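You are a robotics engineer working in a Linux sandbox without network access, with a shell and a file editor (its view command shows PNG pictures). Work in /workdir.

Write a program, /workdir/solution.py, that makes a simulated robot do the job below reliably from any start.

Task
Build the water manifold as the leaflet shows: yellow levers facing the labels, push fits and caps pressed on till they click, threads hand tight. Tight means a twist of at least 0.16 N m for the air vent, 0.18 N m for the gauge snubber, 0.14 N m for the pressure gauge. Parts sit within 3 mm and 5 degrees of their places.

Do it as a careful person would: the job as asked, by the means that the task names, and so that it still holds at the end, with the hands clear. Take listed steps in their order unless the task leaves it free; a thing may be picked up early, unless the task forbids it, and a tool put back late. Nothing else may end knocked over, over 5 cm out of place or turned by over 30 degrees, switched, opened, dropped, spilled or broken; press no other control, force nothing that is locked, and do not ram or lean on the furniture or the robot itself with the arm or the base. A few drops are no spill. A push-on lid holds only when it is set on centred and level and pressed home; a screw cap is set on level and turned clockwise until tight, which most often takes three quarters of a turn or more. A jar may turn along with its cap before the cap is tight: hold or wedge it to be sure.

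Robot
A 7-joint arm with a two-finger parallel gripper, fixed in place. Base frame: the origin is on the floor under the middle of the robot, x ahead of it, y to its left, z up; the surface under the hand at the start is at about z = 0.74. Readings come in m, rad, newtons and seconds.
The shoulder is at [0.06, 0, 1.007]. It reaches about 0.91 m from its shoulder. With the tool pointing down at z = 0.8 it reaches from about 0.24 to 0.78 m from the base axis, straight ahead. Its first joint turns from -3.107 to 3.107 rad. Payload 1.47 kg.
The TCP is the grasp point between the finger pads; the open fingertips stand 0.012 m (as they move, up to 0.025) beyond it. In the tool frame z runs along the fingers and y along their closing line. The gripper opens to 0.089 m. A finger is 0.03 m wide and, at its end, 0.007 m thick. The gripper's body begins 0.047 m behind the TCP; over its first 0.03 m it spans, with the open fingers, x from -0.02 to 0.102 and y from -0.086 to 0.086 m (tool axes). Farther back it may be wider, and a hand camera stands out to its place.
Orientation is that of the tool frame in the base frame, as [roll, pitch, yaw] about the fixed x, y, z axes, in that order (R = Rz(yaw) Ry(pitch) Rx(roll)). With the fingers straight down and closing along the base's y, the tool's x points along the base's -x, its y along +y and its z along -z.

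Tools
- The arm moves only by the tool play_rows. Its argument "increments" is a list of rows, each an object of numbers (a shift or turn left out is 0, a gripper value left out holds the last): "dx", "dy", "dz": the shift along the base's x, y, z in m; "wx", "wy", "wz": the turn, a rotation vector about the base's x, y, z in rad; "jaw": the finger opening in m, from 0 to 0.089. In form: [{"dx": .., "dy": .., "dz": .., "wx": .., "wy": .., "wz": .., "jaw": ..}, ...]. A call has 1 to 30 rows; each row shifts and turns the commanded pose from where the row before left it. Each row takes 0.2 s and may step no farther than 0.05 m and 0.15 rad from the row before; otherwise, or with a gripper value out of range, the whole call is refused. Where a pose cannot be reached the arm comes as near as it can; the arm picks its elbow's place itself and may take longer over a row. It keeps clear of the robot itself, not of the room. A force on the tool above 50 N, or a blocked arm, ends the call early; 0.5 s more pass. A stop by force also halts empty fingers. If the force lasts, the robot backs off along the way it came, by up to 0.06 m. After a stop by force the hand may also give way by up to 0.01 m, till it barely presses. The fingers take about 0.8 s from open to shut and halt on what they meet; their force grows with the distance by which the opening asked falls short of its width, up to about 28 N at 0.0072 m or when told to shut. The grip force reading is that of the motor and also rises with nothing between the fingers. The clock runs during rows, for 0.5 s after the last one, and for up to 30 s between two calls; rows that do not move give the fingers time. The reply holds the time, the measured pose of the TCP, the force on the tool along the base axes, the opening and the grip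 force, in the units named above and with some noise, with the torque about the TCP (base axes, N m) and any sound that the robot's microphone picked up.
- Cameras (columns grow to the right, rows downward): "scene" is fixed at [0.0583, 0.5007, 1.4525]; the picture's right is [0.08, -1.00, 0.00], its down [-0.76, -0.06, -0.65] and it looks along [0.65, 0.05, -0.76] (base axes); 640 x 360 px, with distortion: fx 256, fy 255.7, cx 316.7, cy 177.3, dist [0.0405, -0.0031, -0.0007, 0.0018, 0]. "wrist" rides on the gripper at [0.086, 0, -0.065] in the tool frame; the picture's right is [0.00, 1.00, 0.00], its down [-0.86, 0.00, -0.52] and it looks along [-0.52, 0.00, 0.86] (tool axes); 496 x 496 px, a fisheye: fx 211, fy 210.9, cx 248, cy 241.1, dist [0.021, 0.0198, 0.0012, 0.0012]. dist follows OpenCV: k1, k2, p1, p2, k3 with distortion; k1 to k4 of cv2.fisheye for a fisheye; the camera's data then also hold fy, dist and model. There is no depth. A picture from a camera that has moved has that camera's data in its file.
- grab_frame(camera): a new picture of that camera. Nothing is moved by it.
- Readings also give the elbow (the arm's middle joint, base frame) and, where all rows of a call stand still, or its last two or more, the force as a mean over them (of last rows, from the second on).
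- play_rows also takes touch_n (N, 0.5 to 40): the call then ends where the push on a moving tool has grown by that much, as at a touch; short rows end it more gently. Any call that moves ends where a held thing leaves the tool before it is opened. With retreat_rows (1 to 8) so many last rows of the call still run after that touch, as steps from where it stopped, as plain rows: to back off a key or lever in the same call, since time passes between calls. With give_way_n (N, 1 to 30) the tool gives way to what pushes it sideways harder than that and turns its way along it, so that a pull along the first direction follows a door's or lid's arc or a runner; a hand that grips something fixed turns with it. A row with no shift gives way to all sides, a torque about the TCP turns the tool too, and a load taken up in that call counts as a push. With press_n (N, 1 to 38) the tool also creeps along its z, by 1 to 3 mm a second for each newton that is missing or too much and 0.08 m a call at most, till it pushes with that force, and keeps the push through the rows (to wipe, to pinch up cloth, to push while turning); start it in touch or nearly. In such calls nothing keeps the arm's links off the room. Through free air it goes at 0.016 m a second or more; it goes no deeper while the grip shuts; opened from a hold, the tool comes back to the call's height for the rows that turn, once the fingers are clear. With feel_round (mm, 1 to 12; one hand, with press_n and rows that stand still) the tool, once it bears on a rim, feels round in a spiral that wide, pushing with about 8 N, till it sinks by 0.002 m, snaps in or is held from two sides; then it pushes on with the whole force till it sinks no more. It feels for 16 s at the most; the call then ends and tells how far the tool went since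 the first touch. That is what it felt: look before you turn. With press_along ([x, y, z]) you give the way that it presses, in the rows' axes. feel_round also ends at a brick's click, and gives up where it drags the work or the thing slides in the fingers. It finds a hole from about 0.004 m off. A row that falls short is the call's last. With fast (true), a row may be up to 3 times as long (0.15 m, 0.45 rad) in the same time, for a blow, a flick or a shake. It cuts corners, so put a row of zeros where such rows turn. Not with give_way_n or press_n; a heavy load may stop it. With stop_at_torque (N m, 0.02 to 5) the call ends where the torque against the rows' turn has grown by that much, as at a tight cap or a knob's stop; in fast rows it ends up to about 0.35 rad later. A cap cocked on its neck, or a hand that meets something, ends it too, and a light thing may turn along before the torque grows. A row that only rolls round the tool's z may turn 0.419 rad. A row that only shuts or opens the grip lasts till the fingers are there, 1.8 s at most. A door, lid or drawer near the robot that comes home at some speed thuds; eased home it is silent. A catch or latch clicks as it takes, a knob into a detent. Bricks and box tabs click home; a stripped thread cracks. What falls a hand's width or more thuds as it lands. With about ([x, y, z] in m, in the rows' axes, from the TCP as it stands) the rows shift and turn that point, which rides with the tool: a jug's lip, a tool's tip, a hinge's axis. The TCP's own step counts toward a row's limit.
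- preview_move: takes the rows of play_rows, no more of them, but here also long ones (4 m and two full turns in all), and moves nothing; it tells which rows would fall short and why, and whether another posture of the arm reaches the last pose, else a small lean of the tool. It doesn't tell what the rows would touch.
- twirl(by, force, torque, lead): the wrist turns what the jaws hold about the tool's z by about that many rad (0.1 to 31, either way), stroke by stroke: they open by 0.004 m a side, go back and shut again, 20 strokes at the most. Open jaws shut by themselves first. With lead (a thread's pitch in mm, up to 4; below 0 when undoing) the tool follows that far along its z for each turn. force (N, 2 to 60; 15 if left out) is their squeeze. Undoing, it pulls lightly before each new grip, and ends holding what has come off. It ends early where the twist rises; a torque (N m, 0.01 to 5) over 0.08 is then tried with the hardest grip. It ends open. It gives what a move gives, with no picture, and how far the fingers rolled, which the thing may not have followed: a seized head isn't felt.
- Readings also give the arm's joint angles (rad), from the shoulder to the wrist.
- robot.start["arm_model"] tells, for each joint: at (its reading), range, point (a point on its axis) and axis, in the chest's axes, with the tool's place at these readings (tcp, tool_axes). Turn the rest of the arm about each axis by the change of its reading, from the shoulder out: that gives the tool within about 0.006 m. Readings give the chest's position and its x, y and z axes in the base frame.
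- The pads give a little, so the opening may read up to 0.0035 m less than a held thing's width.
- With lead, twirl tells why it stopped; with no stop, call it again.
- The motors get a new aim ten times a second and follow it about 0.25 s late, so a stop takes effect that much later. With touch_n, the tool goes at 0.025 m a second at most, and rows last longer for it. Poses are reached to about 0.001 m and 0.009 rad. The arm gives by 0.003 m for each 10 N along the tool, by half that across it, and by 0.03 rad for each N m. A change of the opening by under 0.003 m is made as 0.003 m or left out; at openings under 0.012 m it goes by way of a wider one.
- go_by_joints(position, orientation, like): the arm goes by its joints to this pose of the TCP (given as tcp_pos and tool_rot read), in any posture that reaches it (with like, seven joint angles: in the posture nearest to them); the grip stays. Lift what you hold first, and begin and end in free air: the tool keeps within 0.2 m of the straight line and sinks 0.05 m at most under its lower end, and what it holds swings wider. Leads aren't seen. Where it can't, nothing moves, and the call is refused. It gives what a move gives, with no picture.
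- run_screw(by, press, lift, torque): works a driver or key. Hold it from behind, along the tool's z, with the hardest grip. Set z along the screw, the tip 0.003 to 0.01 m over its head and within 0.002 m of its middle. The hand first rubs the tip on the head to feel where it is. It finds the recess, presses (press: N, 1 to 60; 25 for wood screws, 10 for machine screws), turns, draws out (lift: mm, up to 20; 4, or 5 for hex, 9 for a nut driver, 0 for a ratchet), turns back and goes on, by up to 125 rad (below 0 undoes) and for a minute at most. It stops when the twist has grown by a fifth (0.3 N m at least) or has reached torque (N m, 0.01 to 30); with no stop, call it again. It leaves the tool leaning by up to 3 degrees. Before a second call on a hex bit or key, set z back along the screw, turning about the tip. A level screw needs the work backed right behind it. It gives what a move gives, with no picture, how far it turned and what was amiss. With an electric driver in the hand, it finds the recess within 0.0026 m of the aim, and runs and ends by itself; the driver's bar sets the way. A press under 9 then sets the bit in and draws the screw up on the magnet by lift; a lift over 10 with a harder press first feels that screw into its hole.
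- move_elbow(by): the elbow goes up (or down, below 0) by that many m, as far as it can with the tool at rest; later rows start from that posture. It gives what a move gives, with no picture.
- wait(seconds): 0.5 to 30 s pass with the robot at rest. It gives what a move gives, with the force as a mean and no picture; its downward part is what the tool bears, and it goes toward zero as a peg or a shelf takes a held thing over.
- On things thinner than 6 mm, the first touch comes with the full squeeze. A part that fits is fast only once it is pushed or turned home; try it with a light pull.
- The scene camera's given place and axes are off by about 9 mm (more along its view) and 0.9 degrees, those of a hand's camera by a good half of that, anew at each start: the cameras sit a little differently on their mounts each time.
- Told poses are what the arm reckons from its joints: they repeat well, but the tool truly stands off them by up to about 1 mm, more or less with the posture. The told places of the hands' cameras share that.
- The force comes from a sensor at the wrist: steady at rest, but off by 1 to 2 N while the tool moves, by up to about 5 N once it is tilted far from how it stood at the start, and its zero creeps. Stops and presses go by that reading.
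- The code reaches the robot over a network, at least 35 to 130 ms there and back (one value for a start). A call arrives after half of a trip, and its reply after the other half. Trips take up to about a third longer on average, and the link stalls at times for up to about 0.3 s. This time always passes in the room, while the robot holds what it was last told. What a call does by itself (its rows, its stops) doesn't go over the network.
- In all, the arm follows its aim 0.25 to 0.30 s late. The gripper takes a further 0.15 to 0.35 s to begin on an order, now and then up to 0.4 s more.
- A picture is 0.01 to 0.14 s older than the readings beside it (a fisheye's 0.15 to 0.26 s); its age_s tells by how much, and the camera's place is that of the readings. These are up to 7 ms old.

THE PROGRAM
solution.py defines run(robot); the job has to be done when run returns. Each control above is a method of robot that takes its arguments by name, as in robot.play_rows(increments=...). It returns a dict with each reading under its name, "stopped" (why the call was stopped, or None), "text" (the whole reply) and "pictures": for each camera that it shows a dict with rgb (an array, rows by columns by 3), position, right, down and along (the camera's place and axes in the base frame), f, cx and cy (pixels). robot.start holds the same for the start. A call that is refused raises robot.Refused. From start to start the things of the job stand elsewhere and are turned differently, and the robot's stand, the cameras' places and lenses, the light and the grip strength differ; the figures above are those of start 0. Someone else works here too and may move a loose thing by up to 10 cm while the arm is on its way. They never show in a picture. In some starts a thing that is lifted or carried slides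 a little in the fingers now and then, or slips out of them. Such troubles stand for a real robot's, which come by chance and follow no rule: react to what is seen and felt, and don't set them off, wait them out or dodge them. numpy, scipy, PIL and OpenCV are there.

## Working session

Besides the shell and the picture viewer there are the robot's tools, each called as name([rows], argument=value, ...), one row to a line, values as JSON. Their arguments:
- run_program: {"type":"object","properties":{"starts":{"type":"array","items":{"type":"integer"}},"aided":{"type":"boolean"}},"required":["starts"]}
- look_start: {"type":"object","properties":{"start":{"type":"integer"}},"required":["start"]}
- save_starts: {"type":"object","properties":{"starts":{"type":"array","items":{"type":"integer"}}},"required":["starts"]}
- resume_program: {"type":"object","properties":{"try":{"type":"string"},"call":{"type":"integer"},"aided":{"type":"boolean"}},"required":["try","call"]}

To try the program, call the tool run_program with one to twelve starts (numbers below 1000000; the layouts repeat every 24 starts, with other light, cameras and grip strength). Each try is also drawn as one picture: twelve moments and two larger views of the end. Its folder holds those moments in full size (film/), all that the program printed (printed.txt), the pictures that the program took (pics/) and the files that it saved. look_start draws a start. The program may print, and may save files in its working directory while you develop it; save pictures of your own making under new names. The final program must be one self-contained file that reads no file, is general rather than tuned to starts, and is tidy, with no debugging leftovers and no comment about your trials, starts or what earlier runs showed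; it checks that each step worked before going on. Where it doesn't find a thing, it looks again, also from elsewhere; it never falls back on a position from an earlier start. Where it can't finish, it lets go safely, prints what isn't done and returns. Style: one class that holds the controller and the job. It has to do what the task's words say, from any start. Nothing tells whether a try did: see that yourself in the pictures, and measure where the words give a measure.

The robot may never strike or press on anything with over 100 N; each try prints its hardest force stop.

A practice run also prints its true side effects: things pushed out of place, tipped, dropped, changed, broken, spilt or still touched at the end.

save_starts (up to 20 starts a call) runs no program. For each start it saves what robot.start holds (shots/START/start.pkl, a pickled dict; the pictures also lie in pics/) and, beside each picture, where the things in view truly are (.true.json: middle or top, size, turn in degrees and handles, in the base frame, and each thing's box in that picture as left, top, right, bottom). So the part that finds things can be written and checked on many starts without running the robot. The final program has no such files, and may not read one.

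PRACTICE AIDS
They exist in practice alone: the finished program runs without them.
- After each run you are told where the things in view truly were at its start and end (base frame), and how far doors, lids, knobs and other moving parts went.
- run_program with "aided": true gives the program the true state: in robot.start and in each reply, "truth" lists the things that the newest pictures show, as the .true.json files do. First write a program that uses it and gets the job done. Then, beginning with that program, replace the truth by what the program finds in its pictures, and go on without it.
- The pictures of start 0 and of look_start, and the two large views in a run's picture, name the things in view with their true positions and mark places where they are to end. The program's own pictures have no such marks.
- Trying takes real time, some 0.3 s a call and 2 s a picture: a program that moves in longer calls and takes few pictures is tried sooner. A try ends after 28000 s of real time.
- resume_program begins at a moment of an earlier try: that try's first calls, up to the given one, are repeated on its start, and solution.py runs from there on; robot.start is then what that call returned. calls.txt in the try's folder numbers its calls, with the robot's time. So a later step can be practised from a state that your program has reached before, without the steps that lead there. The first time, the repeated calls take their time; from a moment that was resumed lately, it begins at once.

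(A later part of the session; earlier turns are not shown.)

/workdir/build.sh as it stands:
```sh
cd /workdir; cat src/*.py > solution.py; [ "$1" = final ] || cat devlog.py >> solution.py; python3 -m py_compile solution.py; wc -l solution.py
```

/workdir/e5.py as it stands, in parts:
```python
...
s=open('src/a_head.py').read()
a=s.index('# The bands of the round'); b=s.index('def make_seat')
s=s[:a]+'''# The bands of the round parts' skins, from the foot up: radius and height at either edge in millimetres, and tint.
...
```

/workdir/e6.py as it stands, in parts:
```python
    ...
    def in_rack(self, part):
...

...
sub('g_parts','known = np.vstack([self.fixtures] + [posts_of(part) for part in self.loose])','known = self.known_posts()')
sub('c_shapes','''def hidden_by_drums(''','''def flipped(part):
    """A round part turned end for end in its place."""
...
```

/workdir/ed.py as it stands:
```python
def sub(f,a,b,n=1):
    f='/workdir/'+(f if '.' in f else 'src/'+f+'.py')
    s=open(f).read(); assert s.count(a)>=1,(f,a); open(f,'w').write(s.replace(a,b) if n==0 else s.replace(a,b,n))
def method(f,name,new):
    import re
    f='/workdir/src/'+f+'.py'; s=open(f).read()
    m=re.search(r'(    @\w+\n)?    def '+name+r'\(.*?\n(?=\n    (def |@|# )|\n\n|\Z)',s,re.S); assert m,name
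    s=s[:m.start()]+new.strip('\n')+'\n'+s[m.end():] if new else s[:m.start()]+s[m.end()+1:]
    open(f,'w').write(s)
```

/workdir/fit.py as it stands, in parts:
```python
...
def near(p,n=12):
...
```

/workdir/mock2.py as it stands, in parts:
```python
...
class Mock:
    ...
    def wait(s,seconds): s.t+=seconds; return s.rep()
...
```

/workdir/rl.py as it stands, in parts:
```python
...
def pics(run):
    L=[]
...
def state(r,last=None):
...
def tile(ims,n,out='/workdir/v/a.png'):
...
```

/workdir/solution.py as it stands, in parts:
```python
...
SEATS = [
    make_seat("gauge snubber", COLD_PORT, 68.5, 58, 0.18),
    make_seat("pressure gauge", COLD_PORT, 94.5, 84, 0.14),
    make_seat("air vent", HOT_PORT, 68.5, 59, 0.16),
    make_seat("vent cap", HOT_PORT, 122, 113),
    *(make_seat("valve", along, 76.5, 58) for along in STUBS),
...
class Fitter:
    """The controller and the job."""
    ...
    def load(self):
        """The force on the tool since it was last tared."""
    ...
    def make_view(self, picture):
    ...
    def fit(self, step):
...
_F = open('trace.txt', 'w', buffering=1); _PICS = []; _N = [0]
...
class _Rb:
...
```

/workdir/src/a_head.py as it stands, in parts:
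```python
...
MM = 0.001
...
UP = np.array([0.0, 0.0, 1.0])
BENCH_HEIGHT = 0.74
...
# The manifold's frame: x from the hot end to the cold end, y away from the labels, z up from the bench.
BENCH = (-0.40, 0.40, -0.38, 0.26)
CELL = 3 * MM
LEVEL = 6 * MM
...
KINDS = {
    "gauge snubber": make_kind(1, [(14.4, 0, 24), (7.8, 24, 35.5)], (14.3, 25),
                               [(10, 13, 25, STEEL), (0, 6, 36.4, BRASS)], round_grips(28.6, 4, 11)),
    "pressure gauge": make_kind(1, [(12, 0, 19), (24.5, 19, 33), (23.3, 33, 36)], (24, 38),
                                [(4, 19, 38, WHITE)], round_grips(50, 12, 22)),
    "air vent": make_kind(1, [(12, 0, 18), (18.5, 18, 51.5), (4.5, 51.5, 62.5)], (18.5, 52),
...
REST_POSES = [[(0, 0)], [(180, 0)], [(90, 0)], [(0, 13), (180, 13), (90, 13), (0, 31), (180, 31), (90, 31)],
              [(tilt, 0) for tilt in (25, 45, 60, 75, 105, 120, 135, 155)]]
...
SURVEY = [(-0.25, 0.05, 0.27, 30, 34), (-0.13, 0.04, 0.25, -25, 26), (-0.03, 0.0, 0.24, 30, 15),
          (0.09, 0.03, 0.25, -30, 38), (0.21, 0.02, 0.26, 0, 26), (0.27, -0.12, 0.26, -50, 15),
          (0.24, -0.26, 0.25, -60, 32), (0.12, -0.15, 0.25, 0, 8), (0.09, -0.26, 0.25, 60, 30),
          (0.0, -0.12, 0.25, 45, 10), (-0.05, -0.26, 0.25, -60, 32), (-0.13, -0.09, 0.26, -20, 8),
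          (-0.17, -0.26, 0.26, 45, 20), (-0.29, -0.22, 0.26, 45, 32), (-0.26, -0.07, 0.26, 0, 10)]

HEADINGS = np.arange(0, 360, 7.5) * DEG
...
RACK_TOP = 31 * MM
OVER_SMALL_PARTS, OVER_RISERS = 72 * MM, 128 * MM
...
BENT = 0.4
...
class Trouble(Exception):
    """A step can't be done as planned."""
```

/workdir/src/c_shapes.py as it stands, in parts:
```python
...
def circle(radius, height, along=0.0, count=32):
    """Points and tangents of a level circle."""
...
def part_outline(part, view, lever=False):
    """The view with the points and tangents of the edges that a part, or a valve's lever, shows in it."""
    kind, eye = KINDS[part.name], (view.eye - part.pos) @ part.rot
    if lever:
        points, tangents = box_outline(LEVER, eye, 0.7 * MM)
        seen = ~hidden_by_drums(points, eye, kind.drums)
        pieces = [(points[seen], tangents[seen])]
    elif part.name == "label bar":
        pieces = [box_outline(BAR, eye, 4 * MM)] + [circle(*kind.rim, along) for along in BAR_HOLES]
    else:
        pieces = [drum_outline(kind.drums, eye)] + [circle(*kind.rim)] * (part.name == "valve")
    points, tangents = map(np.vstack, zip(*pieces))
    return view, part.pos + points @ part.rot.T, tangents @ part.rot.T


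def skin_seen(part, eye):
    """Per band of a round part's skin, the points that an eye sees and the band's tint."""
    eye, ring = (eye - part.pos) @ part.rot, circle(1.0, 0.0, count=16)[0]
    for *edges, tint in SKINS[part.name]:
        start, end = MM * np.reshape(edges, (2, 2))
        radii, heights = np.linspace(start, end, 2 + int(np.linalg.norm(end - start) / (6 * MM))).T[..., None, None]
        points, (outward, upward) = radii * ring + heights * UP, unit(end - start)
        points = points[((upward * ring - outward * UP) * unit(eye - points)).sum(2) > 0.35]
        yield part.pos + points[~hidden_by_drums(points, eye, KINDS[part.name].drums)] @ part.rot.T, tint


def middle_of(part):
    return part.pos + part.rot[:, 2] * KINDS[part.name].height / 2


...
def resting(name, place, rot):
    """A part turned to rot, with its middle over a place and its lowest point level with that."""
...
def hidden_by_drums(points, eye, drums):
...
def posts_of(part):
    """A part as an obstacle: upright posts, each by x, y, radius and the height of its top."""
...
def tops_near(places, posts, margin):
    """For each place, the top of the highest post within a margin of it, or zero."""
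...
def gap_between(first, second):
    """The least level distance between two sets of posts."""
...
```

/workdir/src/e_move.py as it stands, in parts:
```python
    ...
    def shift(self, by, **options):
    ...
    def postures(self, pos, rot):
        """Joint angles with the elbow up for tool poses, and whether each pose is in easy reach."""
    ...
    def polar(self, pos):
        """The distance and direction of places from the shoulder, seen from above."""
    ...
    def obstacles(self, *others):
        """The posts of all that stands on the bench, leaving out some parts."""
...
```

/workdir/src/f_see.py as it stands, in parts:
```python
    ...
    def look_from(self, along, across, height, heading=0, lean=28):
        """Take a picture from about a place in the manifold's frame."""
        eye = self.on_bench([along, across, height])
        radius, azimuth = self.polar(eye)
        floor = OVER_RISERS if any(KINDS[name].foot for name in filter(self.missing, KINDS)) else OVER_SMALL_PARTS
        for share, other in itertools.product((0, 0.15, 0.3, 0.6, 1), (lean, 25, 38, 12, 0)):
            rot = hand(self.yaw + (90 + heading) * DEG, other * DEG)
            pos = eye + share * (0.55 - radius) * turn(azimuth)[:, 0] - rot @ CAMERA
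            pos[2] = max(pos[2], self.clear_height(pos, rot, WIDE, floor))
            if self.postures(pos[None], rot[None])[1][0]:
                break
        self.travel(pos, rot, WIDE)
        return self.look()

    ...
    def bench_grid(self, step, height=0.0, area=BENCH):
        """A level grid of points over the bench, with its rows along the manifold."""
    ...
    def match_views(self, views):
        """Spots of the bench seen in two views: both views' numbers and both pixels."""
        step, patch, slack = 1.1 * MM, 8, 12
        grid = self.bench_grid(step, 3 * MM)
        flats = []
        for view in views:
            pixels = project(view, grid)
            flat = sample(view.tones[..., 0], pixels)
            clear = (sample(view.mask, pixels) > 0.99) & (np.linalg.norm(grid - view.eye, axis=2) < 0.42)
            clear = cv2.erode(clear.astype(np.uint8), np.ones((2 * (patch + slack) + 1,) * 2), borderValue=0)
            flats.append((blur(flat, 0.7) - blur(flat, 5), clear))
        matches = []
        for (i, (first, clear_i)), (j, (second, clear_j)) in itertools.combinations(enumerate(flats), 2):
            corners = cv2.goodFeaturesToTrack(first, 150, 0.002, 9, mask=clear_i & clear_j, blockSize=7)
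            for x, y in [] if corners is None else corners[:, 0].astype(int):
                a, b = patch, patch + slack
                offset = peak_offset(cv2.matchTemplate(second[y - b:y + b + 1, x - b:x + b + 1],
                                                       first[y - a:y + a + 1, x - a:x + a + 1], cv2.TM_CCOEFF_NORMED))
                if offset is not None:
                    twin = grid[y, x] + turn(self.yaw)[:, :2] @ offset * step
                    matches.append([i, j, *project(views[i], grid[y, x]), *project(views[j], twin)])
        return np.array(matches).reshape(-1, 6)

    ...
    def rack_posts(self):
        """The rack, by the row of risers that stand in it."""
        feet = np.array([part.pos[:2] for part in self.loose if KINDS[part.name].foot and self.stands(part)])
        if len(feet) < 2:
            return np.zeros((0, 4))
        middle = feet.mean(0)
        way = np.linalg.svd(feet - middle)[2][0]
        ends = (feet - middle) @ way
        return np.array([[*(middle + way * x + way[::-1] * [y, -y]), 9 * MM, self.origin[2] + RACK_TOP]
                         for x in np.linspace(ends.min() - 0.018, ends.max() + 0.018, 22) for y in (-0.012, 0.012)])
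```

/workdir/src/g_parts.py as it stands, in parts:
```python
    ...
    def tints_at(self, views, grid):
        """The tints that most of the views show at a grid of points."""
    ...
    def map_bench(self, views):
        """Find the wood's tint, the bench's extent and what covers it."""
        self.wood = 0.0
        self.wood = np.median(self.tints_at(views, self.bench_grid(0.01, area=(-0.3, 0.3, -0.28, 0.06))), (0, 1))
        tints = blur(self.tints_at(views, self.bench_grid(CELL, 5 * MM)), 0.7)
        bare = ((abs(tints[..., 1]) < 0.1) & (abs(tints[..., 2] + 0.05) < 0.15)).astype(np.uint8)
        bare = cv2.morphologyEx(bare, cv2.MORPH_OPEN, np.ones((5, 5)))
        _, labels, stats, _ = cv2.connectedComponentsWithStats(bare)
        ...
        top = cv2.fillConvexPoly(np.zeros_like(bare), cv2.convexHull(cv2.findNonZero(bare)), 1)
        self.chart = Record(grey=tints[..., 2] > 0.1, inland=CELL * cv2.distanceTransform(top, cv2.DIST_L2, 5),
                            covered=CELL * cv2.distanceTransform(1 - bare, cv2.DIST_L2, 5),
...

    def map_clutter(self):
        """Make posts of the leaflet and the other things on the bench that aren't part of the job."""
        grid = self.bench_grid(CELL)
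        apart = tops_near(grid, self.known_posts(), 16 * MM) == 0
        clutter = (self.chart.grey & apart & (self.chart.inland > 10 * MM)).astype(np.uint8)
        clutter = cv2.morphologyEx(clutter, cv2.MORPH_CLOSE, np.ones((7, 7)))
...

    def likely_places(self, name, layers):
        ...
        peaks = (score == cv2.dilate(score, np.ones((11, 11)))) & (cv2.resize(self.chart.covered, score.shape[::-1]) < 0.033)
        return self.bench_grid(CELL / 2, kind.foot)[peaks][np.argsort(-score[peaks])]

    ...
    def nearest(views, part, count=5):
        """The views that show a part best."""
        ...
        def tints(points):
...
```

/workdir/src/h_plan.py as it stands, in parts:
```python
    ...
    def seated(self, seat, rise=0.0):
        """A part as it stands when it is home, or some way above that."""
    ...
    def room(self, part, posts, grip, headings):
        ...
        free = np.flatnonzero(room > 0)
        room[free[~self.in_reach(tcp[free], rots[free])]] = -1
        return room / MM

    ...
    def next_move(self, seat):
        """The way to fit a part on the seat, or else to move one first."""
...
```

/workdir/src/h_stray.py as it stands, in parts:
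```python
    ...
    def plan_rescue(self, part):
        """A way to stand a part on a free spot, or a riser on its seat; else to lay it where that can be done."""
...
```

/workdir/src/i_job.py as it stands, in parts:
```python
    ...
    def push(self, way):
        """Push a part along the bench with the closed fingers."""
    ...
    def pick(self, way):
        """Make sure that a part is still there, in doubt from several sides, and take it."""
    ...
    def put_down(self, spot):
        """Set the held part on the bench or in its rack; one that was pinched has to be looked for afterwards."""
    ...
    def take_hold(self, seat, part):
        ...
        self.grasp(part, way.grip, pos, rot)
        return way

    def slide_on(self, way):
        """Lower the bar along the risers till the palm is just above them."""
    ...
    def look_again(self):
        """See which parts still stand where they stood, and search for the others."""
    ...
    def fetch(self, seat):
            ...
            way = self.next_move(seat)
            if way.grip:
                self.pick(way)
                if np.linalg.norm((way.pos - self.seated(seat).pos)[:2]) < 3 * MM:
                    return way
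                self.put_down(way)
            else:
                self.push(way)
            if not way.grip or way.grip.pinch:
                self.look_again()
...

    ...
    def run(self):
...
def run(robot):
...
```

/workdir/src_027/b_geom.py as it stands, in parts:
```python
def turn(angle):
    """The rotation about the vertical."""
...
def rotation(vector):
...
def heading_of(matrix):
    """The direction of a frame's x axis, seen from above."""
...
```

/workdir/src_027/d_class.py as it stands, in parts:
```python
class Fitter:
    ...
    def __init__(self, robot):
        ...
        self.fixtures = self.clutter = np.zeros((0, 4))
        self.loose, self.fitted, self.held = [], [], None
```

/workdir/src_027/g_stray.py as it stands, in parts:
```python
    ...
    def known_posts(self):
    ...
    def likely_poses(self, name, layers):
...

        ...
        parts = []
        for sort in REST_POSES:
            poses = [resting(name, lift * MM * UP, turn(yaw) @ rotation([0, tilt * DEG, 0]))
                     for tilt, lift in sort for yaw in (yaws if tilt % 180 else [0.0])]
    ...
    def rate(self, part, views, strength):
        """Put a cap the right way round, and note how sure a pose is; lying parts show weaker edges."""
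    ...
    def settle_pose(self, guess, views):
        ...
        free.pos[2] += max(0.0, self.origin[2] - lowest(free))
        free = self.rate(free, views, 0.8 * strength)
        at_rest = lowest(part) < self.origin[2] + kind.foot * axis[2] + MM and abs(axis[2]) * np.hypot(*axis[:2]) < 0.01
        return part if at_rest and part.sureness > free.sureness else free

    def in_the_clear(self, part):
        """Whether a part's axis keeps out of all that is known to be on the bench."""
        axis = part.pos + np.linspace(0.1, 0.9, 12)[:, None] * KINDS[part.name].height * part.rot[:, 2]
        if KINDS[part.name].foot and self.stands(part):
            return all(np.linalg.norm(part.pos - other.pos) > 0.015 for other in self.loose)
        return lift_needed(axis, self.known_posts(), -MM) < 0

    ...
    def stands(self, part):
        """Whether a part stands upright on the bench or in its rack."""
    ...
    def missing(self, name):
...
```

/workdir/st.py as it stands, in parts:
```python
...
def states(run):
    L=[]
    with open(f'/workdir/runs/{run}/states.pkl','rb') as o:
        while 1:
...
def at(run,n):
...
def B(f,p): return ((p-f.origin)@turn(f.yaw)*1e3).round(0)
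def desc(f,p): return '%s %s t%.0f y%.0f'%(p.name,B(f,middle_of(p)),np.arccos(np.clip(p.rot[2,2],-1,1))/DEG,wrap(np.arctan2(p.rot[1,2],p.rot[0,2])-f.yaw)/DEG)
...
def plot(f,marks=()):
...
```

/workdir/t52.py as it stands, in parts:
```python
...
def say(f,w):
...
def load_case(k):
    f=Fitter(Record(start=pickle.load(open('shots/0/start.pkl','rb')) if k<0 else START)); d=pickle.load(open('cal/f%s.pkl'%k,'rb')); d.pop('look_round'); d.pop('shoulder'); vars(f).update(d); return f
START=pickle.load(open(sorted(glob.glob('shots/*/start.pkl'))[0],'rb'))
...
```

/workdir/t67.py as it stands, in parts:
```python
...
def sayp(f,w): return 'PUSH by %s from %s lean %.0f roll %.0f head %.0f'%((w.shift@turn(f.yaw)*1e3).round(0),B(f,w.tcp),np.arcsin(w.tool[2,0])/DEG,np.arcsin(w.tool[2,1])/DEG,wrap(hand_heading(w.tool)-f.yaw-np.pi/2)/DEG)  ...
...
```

```bash
cd /workdir && cat > /tmp/e.py <<'EOF'
import sys; sys.path.insert(0,'/workdir')
from ed import *
sub('c_shapes','''def middle_of(part):''','''def in_rack(part):
    """Whether a part is a riser that stands or leans in a hole of its rack."""
    foot = KINDS[part.name].foot
    return foot > 0 and part.rot[2, 2] > 0.95 and abs(part.pos[2] - BENCH_HEIGHT - foot) < 6 * MM


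def middle_of(part):''')
sub('c_shapes','''        yield part.pos + points[~hidden_by_drums(points, eye, KINDS[part.name].drums)] @ part.rot.T, tint''',
'''        hidden = hidden_by_drums(points, eye, KINDS[part.name].drums) | in_rack(part) & (points[:, 2] < RACK_TOP)
        yield part.pos + points[~hidden] @ part.rot.T, tint''')
sub('c_shapes','''    points, tangents = map(np.vstack, zip(*pieces))
    return view, part.pos + points @ part.rot.T, tangents @ part.rot.T''','''    points, tangents = map(np.vstack, zip(*pieces))
    seen = points[:, 2] > (RACK_TOP - kind.foot if in_rack(part) else -MM)
    return view, part.pos + points[seen] @ part.rot.T, tangents[seen] @ part.rot.T''')
sub('g_stray','''        for sort in REST_POSES:
''','''        for sort in REST_POSES + [[(11, KINDS[name].foot / MM)]] * (KINDS[name].foot > 0):
''')
sub('g_stray','''        if KINDS[part.name].foot and self.stands(part):
''','''        if in_rack(part):
''')
sub('f_see','''[part.pos[:2] for part in self.loose if KINDS[part.name].foot and self.stands(part)]''','''[part.pos[:2] for part in self.loose if in_rack(part)]''')
EOF
python3 /tmp/e.py; cat > off.py <<'EOF'
# look_again offline, on a run's own pictures
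from st import *
def revive(run,n,A=None):
    A=A or pics(run); f=at(run,n); last=[r for r in A if r['n']<=n][-1]
    V=[state(r,last)[1] for r in A[:16]]; parts=getattr(f.chart,'parts',[]); keep=f.loose,f.fitted
    f.map_bench(V); f.chart.parts=parts; f.loose,f.fitted=parts,[]; f.map_clutter(); f.loose,f.fitted=keep
    return f,A,last
def again(f,A,last,lo,hi,survey=15):
    R=[r for r in A if lo<=r['n']<=hi]; V=[state(r,last)[1] for r in R]
    f.surveys=lambda: [V[:survey]]
    f.look_round=lambda p: f.nearest(V[survey:],Record(pos=p),4)
    t0=time.time(); old=list(f.loose); f.look_again(); T=[t for t in R[-1]['truth'] if 'centre' in t]
    for p in f.loose:
        if not any(p is q for q in old):
            t=min(T,key=lambda t:np.linalg.norm(t['centre']-middle_of(p))); print('  ',desc(f,p),'%.2f'%p.sureness,'true',t['name'],B(f,np.array(t['centre'])),t['tilt'])
    print('missing',{n:f.missing(n) for n in KINDS if f.missing(n)},'%.0fs'%(time.time()-t0))
EOF
cat > t71.py <<'EOF'
from off import *
f,A,last=revive('025_start123',333)
f.loose=[Record(**vars(p)) for p in f.chart.parts if p.name not in ('gauge snubber','pressure gauge')]
again(f,A,last,*((355,415),(446,499))[int(sys.argv[1])])
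EOF
export OMP_NUM_THREADS=1; python3 t71.py 0 > o1.txt 2>&1 & python3 t71.py 1 > o2.txt 2>&1; wait; cat o1.txt o2.txt
```

```text
   blue riser [-105. -113.   58.] t0 y-77 0.14 true blue riser [ -99. -112.   59.] 0
   blue riser [  88. -129.   58.] t0 y-123 0.11 true blue riser [  93. -130.   59.] 0
   valve [-98. -50.  29.] t0 y45 0.16 true push-fit valve [-95. -53.  30.] 0
   air vent [-131.  -64.   19.] t90 y158 0.17 true push-fit valve [-95. -53.  30.] 0
   blue riser [  -8. -116.   59.] t9 y93 0.09 true blue riser [  -6. -114.   59.] 9
   red riser [  39. -120.   59.] t9 y104 0.09 true red riser [  40. -118.   59.] 11
missing {'red riser': 1} 137s
   test cap [ 176. -152.   10.] t0 y-180 0.26 true test cap [ 176. -151.   10.] 0
   blue riser [  47. -145.   58.] t0 y-139 0.17 true blue riser [  47. -144.   59.] 0
   valve [  32. -189.   29.] t0 y45 0.15 true push-fit valve [  32. -192.   30.] 0
   blue riser [-144. -193.   59.] t14 y150 0.14 true blue riser [-145. -192.   59.] 14
   blue riser [ -49. -180.   59.] t13 y-118 0.11 true blue riser [ -49. -179.   59.] 13
   red riser [ -97. -182.   59.] t9 y155 0.14 true red riser [ -97. -180.   59.] 9
   red riser [  -5. -155.   59.] t12 y151 0.16 true red riser [  -5. -154.   59.] 12
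   valve [-98. -50.  29.] t0 y45 0.14 true push-fit valve [-95. -53.  30.] 0
   air vent [-130.  -63.   19.] t90 y165 0.09 true push-fit valve [-95. -53.  30.] 0
missing {} 161s
```

```bash
cd /workdir && cat > /tmp/e.py <<'EOF'
import sys; sys.path.insert(0,'/workdir')
from ed import *
sub('a_head','BENCH = (-0.40, 0.40, -0.38, 0.26)\n','BENCH = (-0.43, 0.57, -0.38, 0.26)\nWORKPLACE = (-0.40, 0.40, -0.38, 0.26)\nOTHER_THINGS = 0.28\n')
sub('f_see','grid = self.bench_grid(step, 3 * MM)','grid = self.bench_grid(step, 3 * MM, WORKPLACE)')
sub('g_parts','''        self.chart = Record(grey=tints[..., 2] > 0.1, inland''','''        others = (tints[..., 2] > 0.1) | (bare == 0) & (np.arange(*BENCH[:2], CELL) > OTHER_THINGS)
        self.chart = Record(others=others, inland''')
sub('g_parts','self.chart.grey & apart','self.chart.others & apart')
sub('g_parts','''        return self.bench_grid(CELL / 2, kind.foot)[peaks]''','''        peaks &= np.arange(*BENCH[:2], CELL / 2) < WORKPLACE[1]
        return self.bench_grid(CELL / 2, kind.foot)[peaks]''')
sub('a_head','''(0.21, 0.02, 0.26, 0, 26), (0.27, -0.12, 0.26, -50, 15),
          (0.24, -0.26, 0.25, -60, 32), (0.12, -0.15, 0.25, 0, 8), (0.09, -0.26, 0.25, 60, 30),
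          (0.0, -0.12, 0.25, 45, 10), (-0.05, -0.26, 0.25, -60, 32), (-0.13, -0.09, 0.26, -20, 8),
          (-0.17, -0.26, 0.26, 45, 20), (-0.29, -0.22, 0.26, 45, 32), (-0.26, -0.07, 0.26, 0, 10)]''','''(0.21, 0.02, 0.26, 0, 26), (0.27, -0.12, 0.26, -50, 15),
          (0.40, -0.16, 0.30, -50, 25), (0.24, -0.26, 0.25, -60, 32), (0.12, -0.15, 0.25, 0, 8),
          (0.09, -0.26, 0.25, 60, 30), (0.0, -0.12, 0.25, 45, 10), (-0.05, -0.26, 0.25, -60, 32),
          (-0.13, -0.09, 0.26, -20, 8), (-0.17, -0.26, 0.26, 45, 20), (-0.29, -0.22, 0.26, 45, 32),
          (-0.26, -0.07, 0.26, 0, 10)]''')
sub('f_see','''        floor = OVER_RISERS if any(KINDS[name].foot for name in filter(self.missing, KINDS)) else OVER_SMALL_PARTS
''','''        unsure = along > OTHER_THINGS or any(KINDS[name].foot for name in filter(self.missing, KINDS))
        floor = OVER_RISERS if unsure else OVER_SMALL_PARTS
''')
sub('g_stray','''        free = self.rate(free, views, 0.8 * strength)
''','''        free = self.rate(free, views, 0.8 * strength)
        if free.rot[2, 2] > 0.999 and abs(free.pos[2] - self.origin[2] - kind.foot) < 3 * MM:
            free.pos = np.r_[middle_of(free)[:2], self.origin[2] + kind.foot]
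            free.rot = turn(heading_of(free.rot))
''')
EOF
python3 /tmp/e.py; cat > t72.py <<'EOF'
from off import *
f,A,last=revive('025_start124',2460)
print([r['n'] for r in A if 2190<r['n']<2470])
R=[r for r in A if 2323<r['n']<=2460]; V=[state(r,last)[1] for r in R]
print([B(f,np.array(t['centre'])) for r in R for t in r['truth'] if 'cap' in t['name']and 'centre' in t and B(f,np.array(t['centre']))[0]>300][:1],B(f,f.shoulder))
im=cv2.resize(np.clip(np.exp(f.tints_at(V[:15],f.bench_grid(CELL/2,LEVEL))+f.wood)[...,:1]*[1,1,1],0,255).astype(np.uint8)[::-1],None,fx=1.5,fy=1.5)
def px(p): u,n,_=B(f,p); return int(u+430),int(260-n)
for x,y,r,t in f.clutter: cv2.circle(im,px(np.array([x,y,0])),1,(0,0,255),-1)
cv2.imwrite('v/a.png',np.hstack([im,cv2.resize(V[5].lens['rgb'][...,::-1],(im.shape[0],)*2)]))
f.surveys=lambda:[V[:15]]
def lr(p): print('look round',B(f,p)); return f.nearest(V[15:],Record(pos=p),4)
f.look_round=lr; t0=time.time(); f.look_again(); print([(desc(f,p),p.sureness) for p in f.loose],f.missing('test cap'),time.time()-t0)
for p in f.loose:
    if not f.stands(p): print(say(f,f.plan_rescue(p)))
EOF
export OMP_NUM_THREADS=1; python3 t72.py
```

```text
[2195, 2198, 2201, 2204, 2207, 2210, 2213, 2216, 2219, 2222, 2225, 2228, 2231, 2234, 2237, 2240, 2243, 2246, 2249, 2252, 2255, 2258, 2261, 2264, 2267, 2270, 2273, 2276, 2279, 2282, 2285, 2288, 2291, 2294, 2299, 2302, 2305, 2308, 2311, 2314, 2317, 2320, 2323, 2330, 2333, 2336, 2339, 2342, 2345, 2348, 2351, 2354, 2357, 2360, 2363, 2366, 2369, 2372, 2375, 2380, 2383, 2386, 2389, 2392, 2395, 2398, 2401, 2404, 2407, 2410, 2413, 2416, 2419, 2422, 2425, 2428, 2431, 2434, 2437, 2440, 2443, 2446, 2449, 2454, 2457, 2460, 2467]
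[array([485., -41.,  13.])] [  65. -713.  267.]
look round [485. -41.  10.]
[('test cap [485. -41.  10.] t0 y-180', np.float64(0.10867662798314444))] 0 31.3088538646698
```

View /workdir/v/a.png

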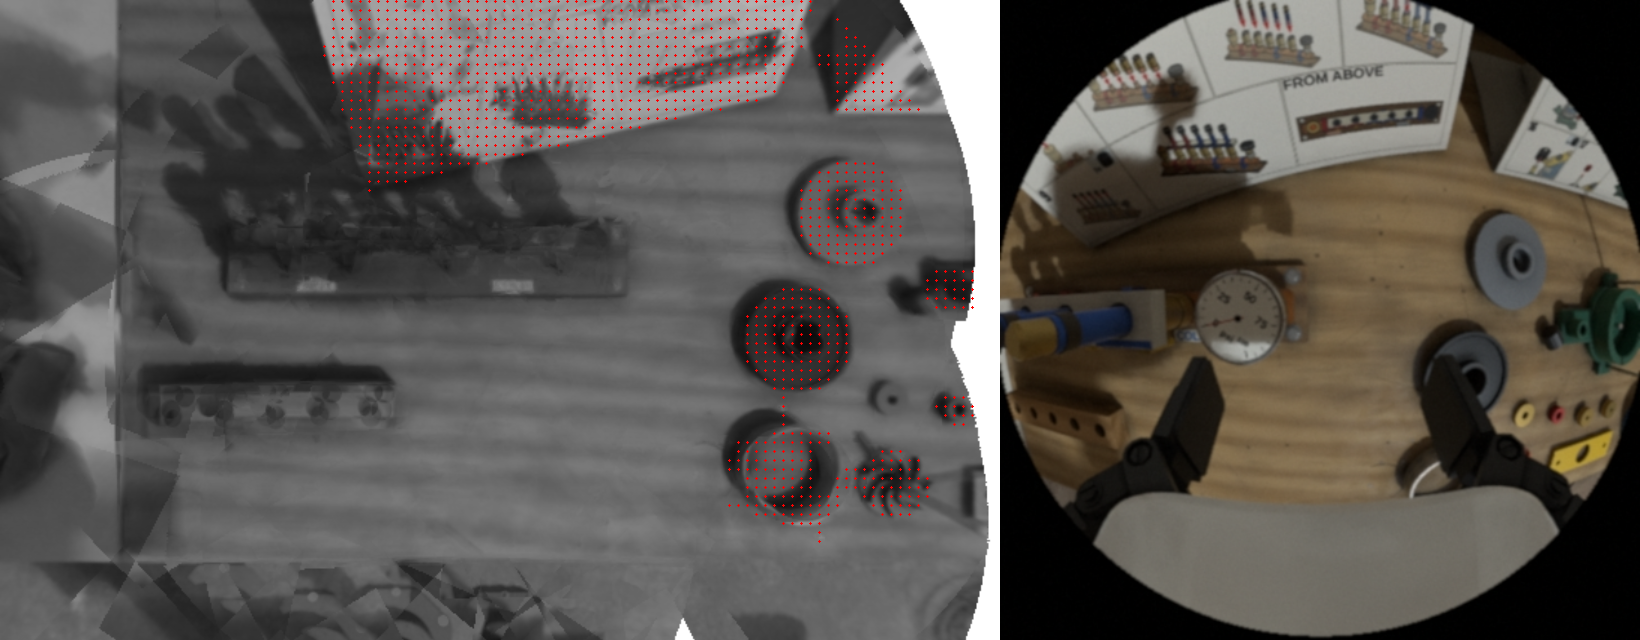

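```bash
cd /workdir && cat > t73.py <<'EOF'
from off import *
import cProfile,pstats,resource
A=pics('027_start152'); A=A[:16]+[r for r in A if 299<r['n']<=365]; f,A,last=revive('027_start152',365,A)
f.loose=[p for p in f.loose if f.stands(p)]
cProfile.run('again(f,A,last,306,365)','/tmp/p'); pstats.Stats('/tmp/p').sort_stats('cumtime').print_stats(22); print(resource.getrusage(0).ru_maxrss/1e3)
EOF
export OMP_NUM_THREADS=1; python3 t73.py | cut -c1-130 | grep -v '^$'
```

```text
   valve [ -8. -63.  13.] t90 y13 0.20 true push-fit valve [ -8. -68.  12.] 90
missing {} 56s
Thu Dec 24 13:21:38 2026    /tmp/p
         3560375 function calls (3560354 primitive calls) in 56.836 seconds
   Ordered by: cumulative time
   List reduced from 337 to 22 due to restriction <22>
   ncalls  tottime  percall  cumtime  percall filename:lineno(function)
        1    0.000    0.000   56.836   56.836 {built-in method builtins.exec}
        1    0.000    0.000   56.835   56.835 <string>:1(<module>)
        1    0.004    0.004   56.835   56.835 /workdir/off.py:8(again)
        1    0.000    0.000   56.124   56.124 job:1869(look_again)
        1    0.002    0.002   51.920   51.920 job:1257(find_strays)
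        1    0.151    0.151   35.932   35.932 job:1142(likely_poses)
     2986    0.596    0.000   31.673    0.011 job:1144(gathered)
       30    0.055    0.002   30.522    1.017 job:1109(<lambda>)
       17    0.767    0.045   18.311    1.077 job:982(slants_at)
       16    0.001    0.000   17.185    1.074 job:1153(slant_layer)
      186    0.019    0.000   16.608    0.089 job:1059(adjust)
      665    1.721    0.003   16.064    0.024 job:971(glance)
       28    0.005    0.000   15.401    0.550 job:1217(settle_pose)
      186    0.146    0.001   14.622    0.079 job:372(fit_outline)
      930    2.784    0.003   13.764    0.015 job:378(strength)
      202    0.071    0.000   11.923    0.059 job:977(tints_at)
       46    0.001    0.000   10.703    0.233 job:1149(tint_layer)
     6703    6.973    0.001    9.399    0.001 job:212(project)
      275    1.505    0.005    8.546    0.031 job:264(edge_tensor)
     9752    0.054    0.000    7.700    0.001 job:235(sample)
    69610    7.695    0.000    7.695    0.000 {method 'reduce' of 'numpy.ufunc' objects}
      612    0.003    0.000    7.359    0.012 job:979(<genexpr>)
823.428
```

```bash
cd /workdir && cat > devresume.py <<'EOF'

# practice only: goes on from a saved state of an earlier try
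import glob as _gl
_RUN, _CALL, _STEPS = @ARGS@
def _all(path):
    with open(path, 'rb') as o:
        while 1:
            try: yield _pk.load(o)
            except EOFError: return
def run(robot):
    rb = _Rb(robot); t0 = _tm.time(); d = '/workdir/runs/' + _RUN
    first = _pk.load(open(sorted(_gl.glob('/workdir/shots/*/start.pkl'))[0], 'rb'))
    f = rb.f = Fitter(Record(start=first)); f.robot = rb
    st = [s for s in _all(d + '/states.pkl') if s['n'] == _CALL][0]; vars(f).update(st); _N[0] = _CALL
    f.reply = rb.wait(seconds=0.5); V = []
    for r in _all(d + '/pics.pkl'):
        r['pic']['rgb'] = cv2.imdecode(r['pic']['rgb'], 1); V.append(f.make_view(r['pic']))
        if len(V) == 16: break
    parts, keep = f.chart.parts, (f.loose, f.fitted)
    f.map_bench(V); f.chart.parts = f.loose = parts; f.fitted = []; f.map_clutter(); f.loose, f.fitted = keep
    try:
        for step in range(len(f.fitted), len(SEATS))[:_STEPS]: f.fit(step)
    except Exception: print(_tb.format_exc()[-700:]); _F.write(_tb.format_exc())
    print('real %.0f s' % (_tm.time() - t0))
EOF
cat > res.sh <<'EOF'
cd /workdir; sh build.sh; sed "s/@ARGS@/'$1', $2, ${3:-1}/" devresume.py >> solution.py
EOF
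sh res.sh 025_start121 1712 1
```

```text
2021 solution.py
```

resume_program(try="025_start121", call=1712, aided=true)

```text
start 121: the program ran to its end; ended at 3605 s after 79 calls; force stops 0; side effects: none; picture: runs/028_start121/film.png
truly, at the start (base frame, m): label bar middle [0.535, 0.194, 0.747], turned -45.0 degrees; push-fit valve middle [0.13, 0.375, 0.77], turned -73.0 degrees; red riser middle [0.218, 0.423, 0.799], turned -44.0 degrees; test cap middle [0.458, 0.161, 0.75], turned 89.0 degrees; push-fit valve middle [0.395, 0.347, 0.77], turned -168.0 degrees; red riser middle [0.287, 0.357, 0.799], turned -44.0 degrees; test cap middle [0.379, 0.115, 0.75], turned -103.0 degrees; push-fit valve middle [0.39, 0.254, 0.77], turned 171.0 degrees; blue riser middle [0.183, 0.457, 0.799], turned -44.0 degrees; test cap middle [0.694, 0.244, 0.75], turned -175.0 degrees; push-fit valve middle [0.294, 0.26, 0.77], turned 3.0 degrees; blue riser middle [0.322, 0.323, 0.799], turned -44.0 degrees; test cap middle [0.357, 0.169, 0.75], turned -135.0 degrees; push-fit valve middle [0.291, 0.536, 0.77], turned 53.0 degrees; blue riser middle [0.252, 0.39, 0.799], turned -44.0 degrees; test cap middle [0.498, 0.126, 0.75], turned 84.0 degrees
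truly, at the end (base frame, m): label bar middle [0.535, 0.192, 0.747], turned -44.0 degrees; push-fit valve middle [0.442, 0.407, 0.828], turned -46.0 degrees; red riser middle [0.411, 0.446, 0.889], turned -115.0 degrees; test cap middle [0.458, 0.161, 0.75], turned 89.0 degrees; push-fit valve middle [0.477, 0.372, 0.828], turned -46.0 degrees; red riser middle [0.446, 0.41, 0.889], turned 33.0 degrees; push-fit valve middle [0.513, 0.336, 0.828], turned -44.0 degrees; blue riser middle [0.481, 0.375, 0.889], turned -61.0 degrees; test cap middle [0.694, 0.244, 0.75], turned -175.0 degrees; push-fit valve middle [0.407, 0.442, 0.828], turned -44.0 degrees; blue riser middle [0.455, 0.47, 0.749], turned 12.0 degrees; push-fit valve middle [0.548, 0.301, 0.828], turned -44.0 degrees; blue riser middle [0.516, 0.34, 0.889], turned -45.0 degrees; test cap middle [0.498, 0.126, 0.75], turned 84.0 degrees; air vent middle [0.366, 0.489, 0.83], turned -66.0 degrees; vent cap middle [0.366, 0.489, 0.859], turned 57.0 degrees
Trouble with the blue riser: the arm doesn't get to its goal.
)
    ~~~~~~~~~~~~~~~^^
  File "solution.py", line 1989, in w
    if after: after(s, r, st, *a)
              ~~~~~^^^^^^^^^^^^^^
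  File "solution.py", line 2011, in _again
    with open('states.pkl', 'ab') as o: _pk.dump(dict(n=_N[0], **{a: b for a, b in vars(s).items() if a not in ('robot', 'chart', 'reply')}, chart=Record(**{a: b for a, b in vars(s.chart).items() if a not in ('views', 'tints')})), o)
                                                 ~~~~^^^^^^^^^^^^^^^^^^^^^^^^^^^^^^^^^^^^^^^^^^^^^^^^^^^^^^^^^^^^^^^^^^^^^^^^^^^^^^^^^^^^^^^^^^^^^^^^^^^^^^^^^^^^^^^^^^^^^^^^^^^^^^^^^^^^^^^^^^^^^^^^^^^^^^^^^^^^^^^^^^^^^^^^^^^^^^^^
TypeError: dict() got multiple values for keyword argument 'n'

real 237 s
```

```bash
cd /workdir; head -22 runs/028_start121/trace.txt | cut -c1-420; sed -i "s/vars(f).update(st); _N/st.pop('n'); vars(f).update(st); _N/" devresume.py
```

```text
1713 3405 MOVE blue riser [-139.8   53.6    8.8] yaw -5.6 tilt 90.0 PUSH by [-94.  -0.   0.] lean 0 roll -20 head 90
    1714 3440.2 24  tcp [-16.3  39.3 215.7] e [-12.9 -12.1   1.4] F [ 0.2 -0.1  1. ] T 0.07 g 88.8 j3 0.2 ['out of reach, approached as far as the arm can: row 22 (row 22: the arm is stretched; short by 0.018 m and 0.0 rad)']
1714 3440 straighten
    1715 3444.9 17  tcp [ -21.6 -112.5  337.4] e [0.  0.2 0.4] F [ 0.2 -0.1  0.8] T 0.0 g 88.8 j3 0.4 
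    1716 3446.1 0  tcp [ -21.6 -112.8  336.4] e [-0.2  0.  -0.6] F [ 0.3 -0.3  0.5] T 0.01 g 88.8 j3 0.1 
    1717 3452.5 23  tcp [-16.3  40.2 215.6] e [-12.3 -11.5   1.3] F [ 0.6 -1.   0.5] T 0.04 g 88.8 j3 0.2 ['out of reach, approached as far as the arm can: row 21 (row 21: the arm is stretched; short by 0.018 m and 0.0 rad)']
1717 3452 straighten
    1718 3457.1 17  tcp [ -21.3 -113.1  337.4] e [-0.2 -0.4  0.4] F [0.1 0.  0.4] T 0.01 g 88.8 j3 0.1 
    1719 3457.9 0  tcp [ -21.2 -113.   337.3] e [-0.1 -0.4  0.3] F [0.2 0.  0.5] T 0.0 g 88.8 j3 0.1 
    1720 3464.5 23  tcp [-16.7  40.3 215.3] e [-12.5 -11.1   1. ] F [ 0.2 -0.1  0.9] T 0.07 g 88.8 j3 0.1 ['out of reach, approached as far as the arm can: row 21 (row 21: the arm is stretched; short by 0.017 m and 0.0 rad)']
1720 3464 recover
    1721 3465.3 1  tcp [-16.8  40.2 215.1] e [-0.1  0.  -0.2] F [-0.1 -0.1  0.4] T 0.08 g 88.8 j3 0.1 
    1722 3466.1 1  tcp [-16.7  40.2 215.1] e [ 0.  -0.1 -0. ] F [0.2 0.  0.5] T 0.08 g 88.8 j3 0.1 
    1723 3466.8 1  tcp [-16.8  40.2 215.1] e [ 0.  0. -0.] F [0.2 0.  0.5] T 0.08 g 88.8 j3 0.1 
    1724 3467.7 3 {'touch_n': 15} tcp [-16.4  38.9 220.8] e [ -0.7  -1.2 -74.3] F [ 0.4 -0.4  0.6] T 0.05 g 88.8 j3 0.1 ['out of reach, approached as far as the arm can: row 1 (row 1: the arm is stretched; short by 0.02 m and 0.0 rad)']
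    1725 3472.7 17  tcp [  96.7 -145.6  222.8] e [-0.3  0.   0.6] F [ 0.2 -0.1  0.5] T -0.1 g 88.8 j3 0.0 
1727 3474 INSPECT ('blue riser [ 99.2  -0.  104.8] yaw 0.0 tilt 0.0', 'rise 6.8', '0.01') clicked True 
    1728 3478.4 16  tcp [-233.2   19.5  168.6] e [-0.6  0.3  0.6] F [0.1 0.  0.7] T -0.07 g 88.8 j3 0.3 
    1731 3483.1 12  tcp [-150.2   -4.3  231.4] e [ 0.3 -0.3  0.2] F [ 0.4 -0.1  0.7] T -0.12 g 88.8 j3 -0.1 
    1734 3487.7 12  tcp [  3.1 -57.3 227.8] e [0.1 0.1 0.5] F [0.  0.1 0.6] T -0.03 g 88.8 j3 -0.3 
    1737 3492.8 13  tcp [ 75.9   6.  228.3] e [-0.1  0.2  0.5] F [ 0.3 -0.2  1.2] T -0.15 g 88.8 j3 -0.2 
    1740 3496.8 9  tcp [209.5 -28.7 164.6] e [-0.3  0.4  0.7] F [-0.1  0.3  0.8] T -0.13 g 88.8 j3 -0.2 
```

```bash
cd /workdir && cat > /tmp/e.py <<'EOF'
import sys; sys.path.insert(0,'/workdir')
from ed import *
method('e_move','in_reach','''
    def in_reach(self, pos, rot, wary=False):
        """Whether tool poses, and those some way above them, are in easy reach and haven't failed before.

        If wary, the wrist has to stay well bent, and the hand has to get up over all that stands near.
        """
        if not len(pos):
            return np.zeros(0, bool)
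        above = pos + 0.07 * UP
        if wary:
            above[:, 2] = np.maximum(above[:, 2], tops_near(pos, self.known_posts(), 0.09) + 0.045)
        angles, reached = self.postures(np.vstack([pos, above]), np.vstack([rot, rot]))
        reached = (reached & ((angles[:, 5] > BENT) | (not wary))).reshape(2, -1).all(0)
        for way in self.failed:
            reached &= (np.linalg.norm(pos - way.tcp, axis=1) > 0.02) | ((rot * way.tool).sum((1, 2)) < 2.9)
        return reached
''')
sub('h_stray',', BENT)',', True)',0)
sub('d_class','self.loose, self.fitted, self.held = [], [], None','self.loose, self.fitted, self.held, self.failed = [], [], None, []')
sub('i_job','''            if way.grip:
                self.pick(way)
                if np.linalg.norm((way.pos - self.seated(seat).pos)[:2]) < 3 * MM:
                    return way
                self.put_down(way)
            else:
                self.push(way)
''','''            try:
                (self.pick if way.grip else self.push)(way)
            except Trouble:
                self.failed.append(way)
                raise
            if way.grip:
                if np.linalg.norm((way.pos - self.seated(seat).pos)[:2]) < 3 * MM:
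                    return way
                self.put_down(way)
''')
sub('h_plan','''            return way
        raise Trouble(f"there is no {seat.name} within grasp")''','''            return way
        self.failed.clear()
        raise Trouble(f"there is no {seat.name} within grasp")''')
sub('t52.py',"vars(f).update(d); return f","vars(f).update(d); f.chart.others=f.chart.grey; return f")
EOF
python3 /tmp/e.py; cat > t74.py <<'EOF'
from off import *
import t67
for run,n,name in (('025_start121',1712,'blue riser'),('025_start122',2664,'label bar'),('025_start125',1469,'test cap'))[int(sys.argv[1])::2]:
    A=pics(run); A=A[:16]+[r for r in A if n-5<r['n']<=n]; f,A,last=revive(run,n,A); t0=time.time()
    w=f.next_move(SEATS[len(f.fitted)]); print(run,say(f,w) if w.grip else t67.sayp(f,w),time.time()-t0)
EOF
export OMP_NUM_THREADS=1; python3 t74.py 0 > o1.txt 2>&1 & python3 t74.py 1 > o2.txt 2>&1; wait; tail -n 4 o1.txt o2.txt | cut -c1-200
```

```text
==> o1.txt <==
  File "/workdir/t74.py", line 5, in <module>
    w=f.next_move(SEATS[len(f.fitted)]); print(run,say(f,w) if w.grip else t67.sayp(f,w),time.time()-t0)
  File "job", line 1445, in next_move
dev.Trouble: there is no blue riser within grasp

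==> o2.txt <==
025_start122 PUSH by [84.  0.  0.] from [-102.  -73.   32.] lean 45 roll 0 head -68 9.708255290985107
```

```bash
cd /workdir && cat > t75.py <<'EOF'
# synthetic strays that have rolled against something
from off import *
import t67,copy
def base(run):
    A=pics(run)[:17]; st=states(run)[0]; f=Fitter(Record(start=START)); st.pop('n'); vars(f).update(st)
    V=[state(r,A[-1])[1] for r in A[:16]]; parts=f.chart.parts; f.map_bench(V); f.chart.parts=f.loose=parts; f.fitted=[]; f.map_clutter(); f.chart.views=None
    return f
def case(f,rng):
    step=rng.integers(20); f.fitted=[f.seated(s) for s in SEATS[:step]]; f.failed=[]; f.loose=[Record(**vars(p)) for p in f.chart.parts]
    for s in SEATS[:step+1]:
        c=[i for i,p in enumerate(f.loose) if p.name==s.name]; src=f.loose.pop(c[rng.integers(len(c))])
    name=s.name
    if name=='label bar': return None
    posts=f.obstacles()
    for _ in range(200):
        t=min(1,rng.random()*1.5); pos=(1-t)*src.pos+t*f.seated(s).pos+rng.normal(size=3)*.05; pos[2]=.74; yaw=rng.random()*6.28
        if rng.random()<.5: yaw=f.yaw+rng.normal()*.05+np.pi*rng.integers(2)
        p=resting(name,pos,turn(yaw)@rotation([0,np.pi/2,0])@turn(np.pi*rng.integers(2))); d=turn(yaw)[:,1]*rng.choice([-1,1])*.002
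        if gap_between(posts_of(p),posts)<0: continue
        for k in range(60):
            if gap_between(posts_of(p)+[*d,0],posts)<-.001: return step,p
            p.pos=p.pos+d
if __name__=='__main__':
  for run in sys.argv[1:]:
    f=base('027_start'+run)
    for i in range(16):
        c=case(f,np.random.default_rng(int(run)*100+i))
        if not c: continue
        step,p=c; f.loose=[q for q in f.loose if q.name!=p.name]+[p]; t0=time.time(); hold=f.loose
        try: w=f.next_move(SEATS[step]); s='PUSH %s'%(w.shift@turn(f.yaw)*1e3).round(0) if not w.grip else 'pinch c%.0f'%w.cost if w.part is p else 'move '+w.part.name
        except Trouble: s='NONE'
        print(run,i,step,desc(f,p),s,'%.0fs'%(time.time()-t0),flush=True)
EOF
export OMP_NUM_THREADS=1; timeout 560 python3 t75.py 146 151 154 > o1.txt 2>&1 & timeout 560 python3 t75.py 150 152 155 > o2.txt 2>&1; wait; cat o1.txt o2.txt | grep -c pinch; cat o1.txt o2.txt | grep -v pinch | cut -c1-150
```

```text
46
146 0 2 air vent [-128.  -91.   18.] t90 y-178 move test cap 32s
146 3 12 blue riser [-80. -48.   9.] t90 y1 PUSH [-34.  -0.   0.] 30s
146 5 3 vent cap [ -98. -100.    8.] t90 y-2 NONE 22s
146 8 9 red riser [-42. -49.   9.] t90 y-2 PUSH [-52. -14.   0.] 28s
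146 15 11 blue riser [-175. -101.    9.] t90 y2 NONE 13s
151 3 13 blue riser [121.  47.   9.] t90 y1 move test cap 12s
151 4 2 air vent [-131. -103.   18.] t90 y5 move vent cap 24s
151 8 17 test cap [ 22. -51.  12.] t90 y-180 PUSH [ 81. -81.   0.] 26s
151 13 13 blue riser [ 91. -52.   9.] t90 y180 move test cap 7s
151 14 10 red riser [-80. -71.   9.] t90 y178 PUSH [-21. -12.   0.] 32s
154 3 8 valve [  7. -54.  13.] t90 y-178 PUSH [-21. -12.   0.] 46s
154 5 17 test cap [ 52. -52.  12.] t90 y3 PUSH [-42. -73.   0.] 20s
154 8 4 valve [-10. -54.  13.] t90 y1 move test cap 27s
154 14 3 vent cap [-164.   90.    8.] t90 y159 PUSH [-64.  -0.   0.] 9s
150 2 15 test cap [-163.  -51.   12.] t90 y-4 PUSH [-38. -38.   0.] 15s
150 4 9 red riser [-163.  -47.    9.] t90 y-180 PUSH [ -0. -34.   0.] 32s
150 6 9 red riser [-96.  99.   9.] t90 y178 PUSH [-104.    0.    0.] 18s
150 9 10 red riser [-160.  -48.    9.] t90 y1 PUSH [ 38. -38.   0.] 49s
150 13 8 valve [81. 63. 13.] t90 y-179 NONE 74s
150 14 6 valve [-185. -117.   13.] t90 y177 NONE 26s
150 15 3 vent cap [-200.  123.    8.] t90 y-176 NONE 54s
152 0 19 test cap [100. -51.  12.] t90 y178 PUSH [ 52. -52.   0.] 25s
152 1 18 test cap [-19. -52.  12.] t90 y144 PUSH [ 81. -81.   0.] 17s
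152 4 6 valve [ -88. -111.   13.] t90 y-179 NONE 28s
152 5 8 valve [117.  84.  13.] t90 y0 PUSH [44. -0.  0.] 25s
152 9 6 valve [ -76. -179.   13.] t90 y178 NONE 38s
152 13 12 blue riser [-112.  -48.    9.] t90 y179 PUSH [-104.    0.    0.] 8s
152 14 10 red riser [-140. -114.    9.] t90 y179 NONE 26s
```

```bash
cd /workdir && cat > t76.py <<'EOF'
from t75 import *
N=[('146',5),('146',15),('150',13),('150',14),('150',15),('152',4),('152',9),('152',14)]
def get(run,i,F={}):
    if run not in F: F[run]=base('027_start'+run)
    f=F[run]; step,p=case(f,np.random.default_rng(int(run)*100+i)); f.loose.append(p); return f,step,p
if __name__=='__main__':
  ims=[]
  for run,i in N:
    f,step,p=get(run,i); im=plot(f,[p]); u,n,_=B(f,middle_of(p)); im=cv2.copyMakeBorder(im,150,150,150,150,0,value=(255,255,255))
    x,y=int(u+430+150),int(300-n-100+150); c=im[y-130:y+130,x-160:x+160].copy()
    cv2.putText(c,'%s %d %s r%.2f'%(run,i,desc(f,p),f.polar(p.pos)[0]),(2,12),0,.38,(200,0,0)); cv2.rectangle(c,(0,0),(319,259),(0,160,0)); ims.append(c)
  tile(ims,4)
EOF
export OMP_NUM_THREADS=1; python3 t76.py
```

```text
(no output)
```

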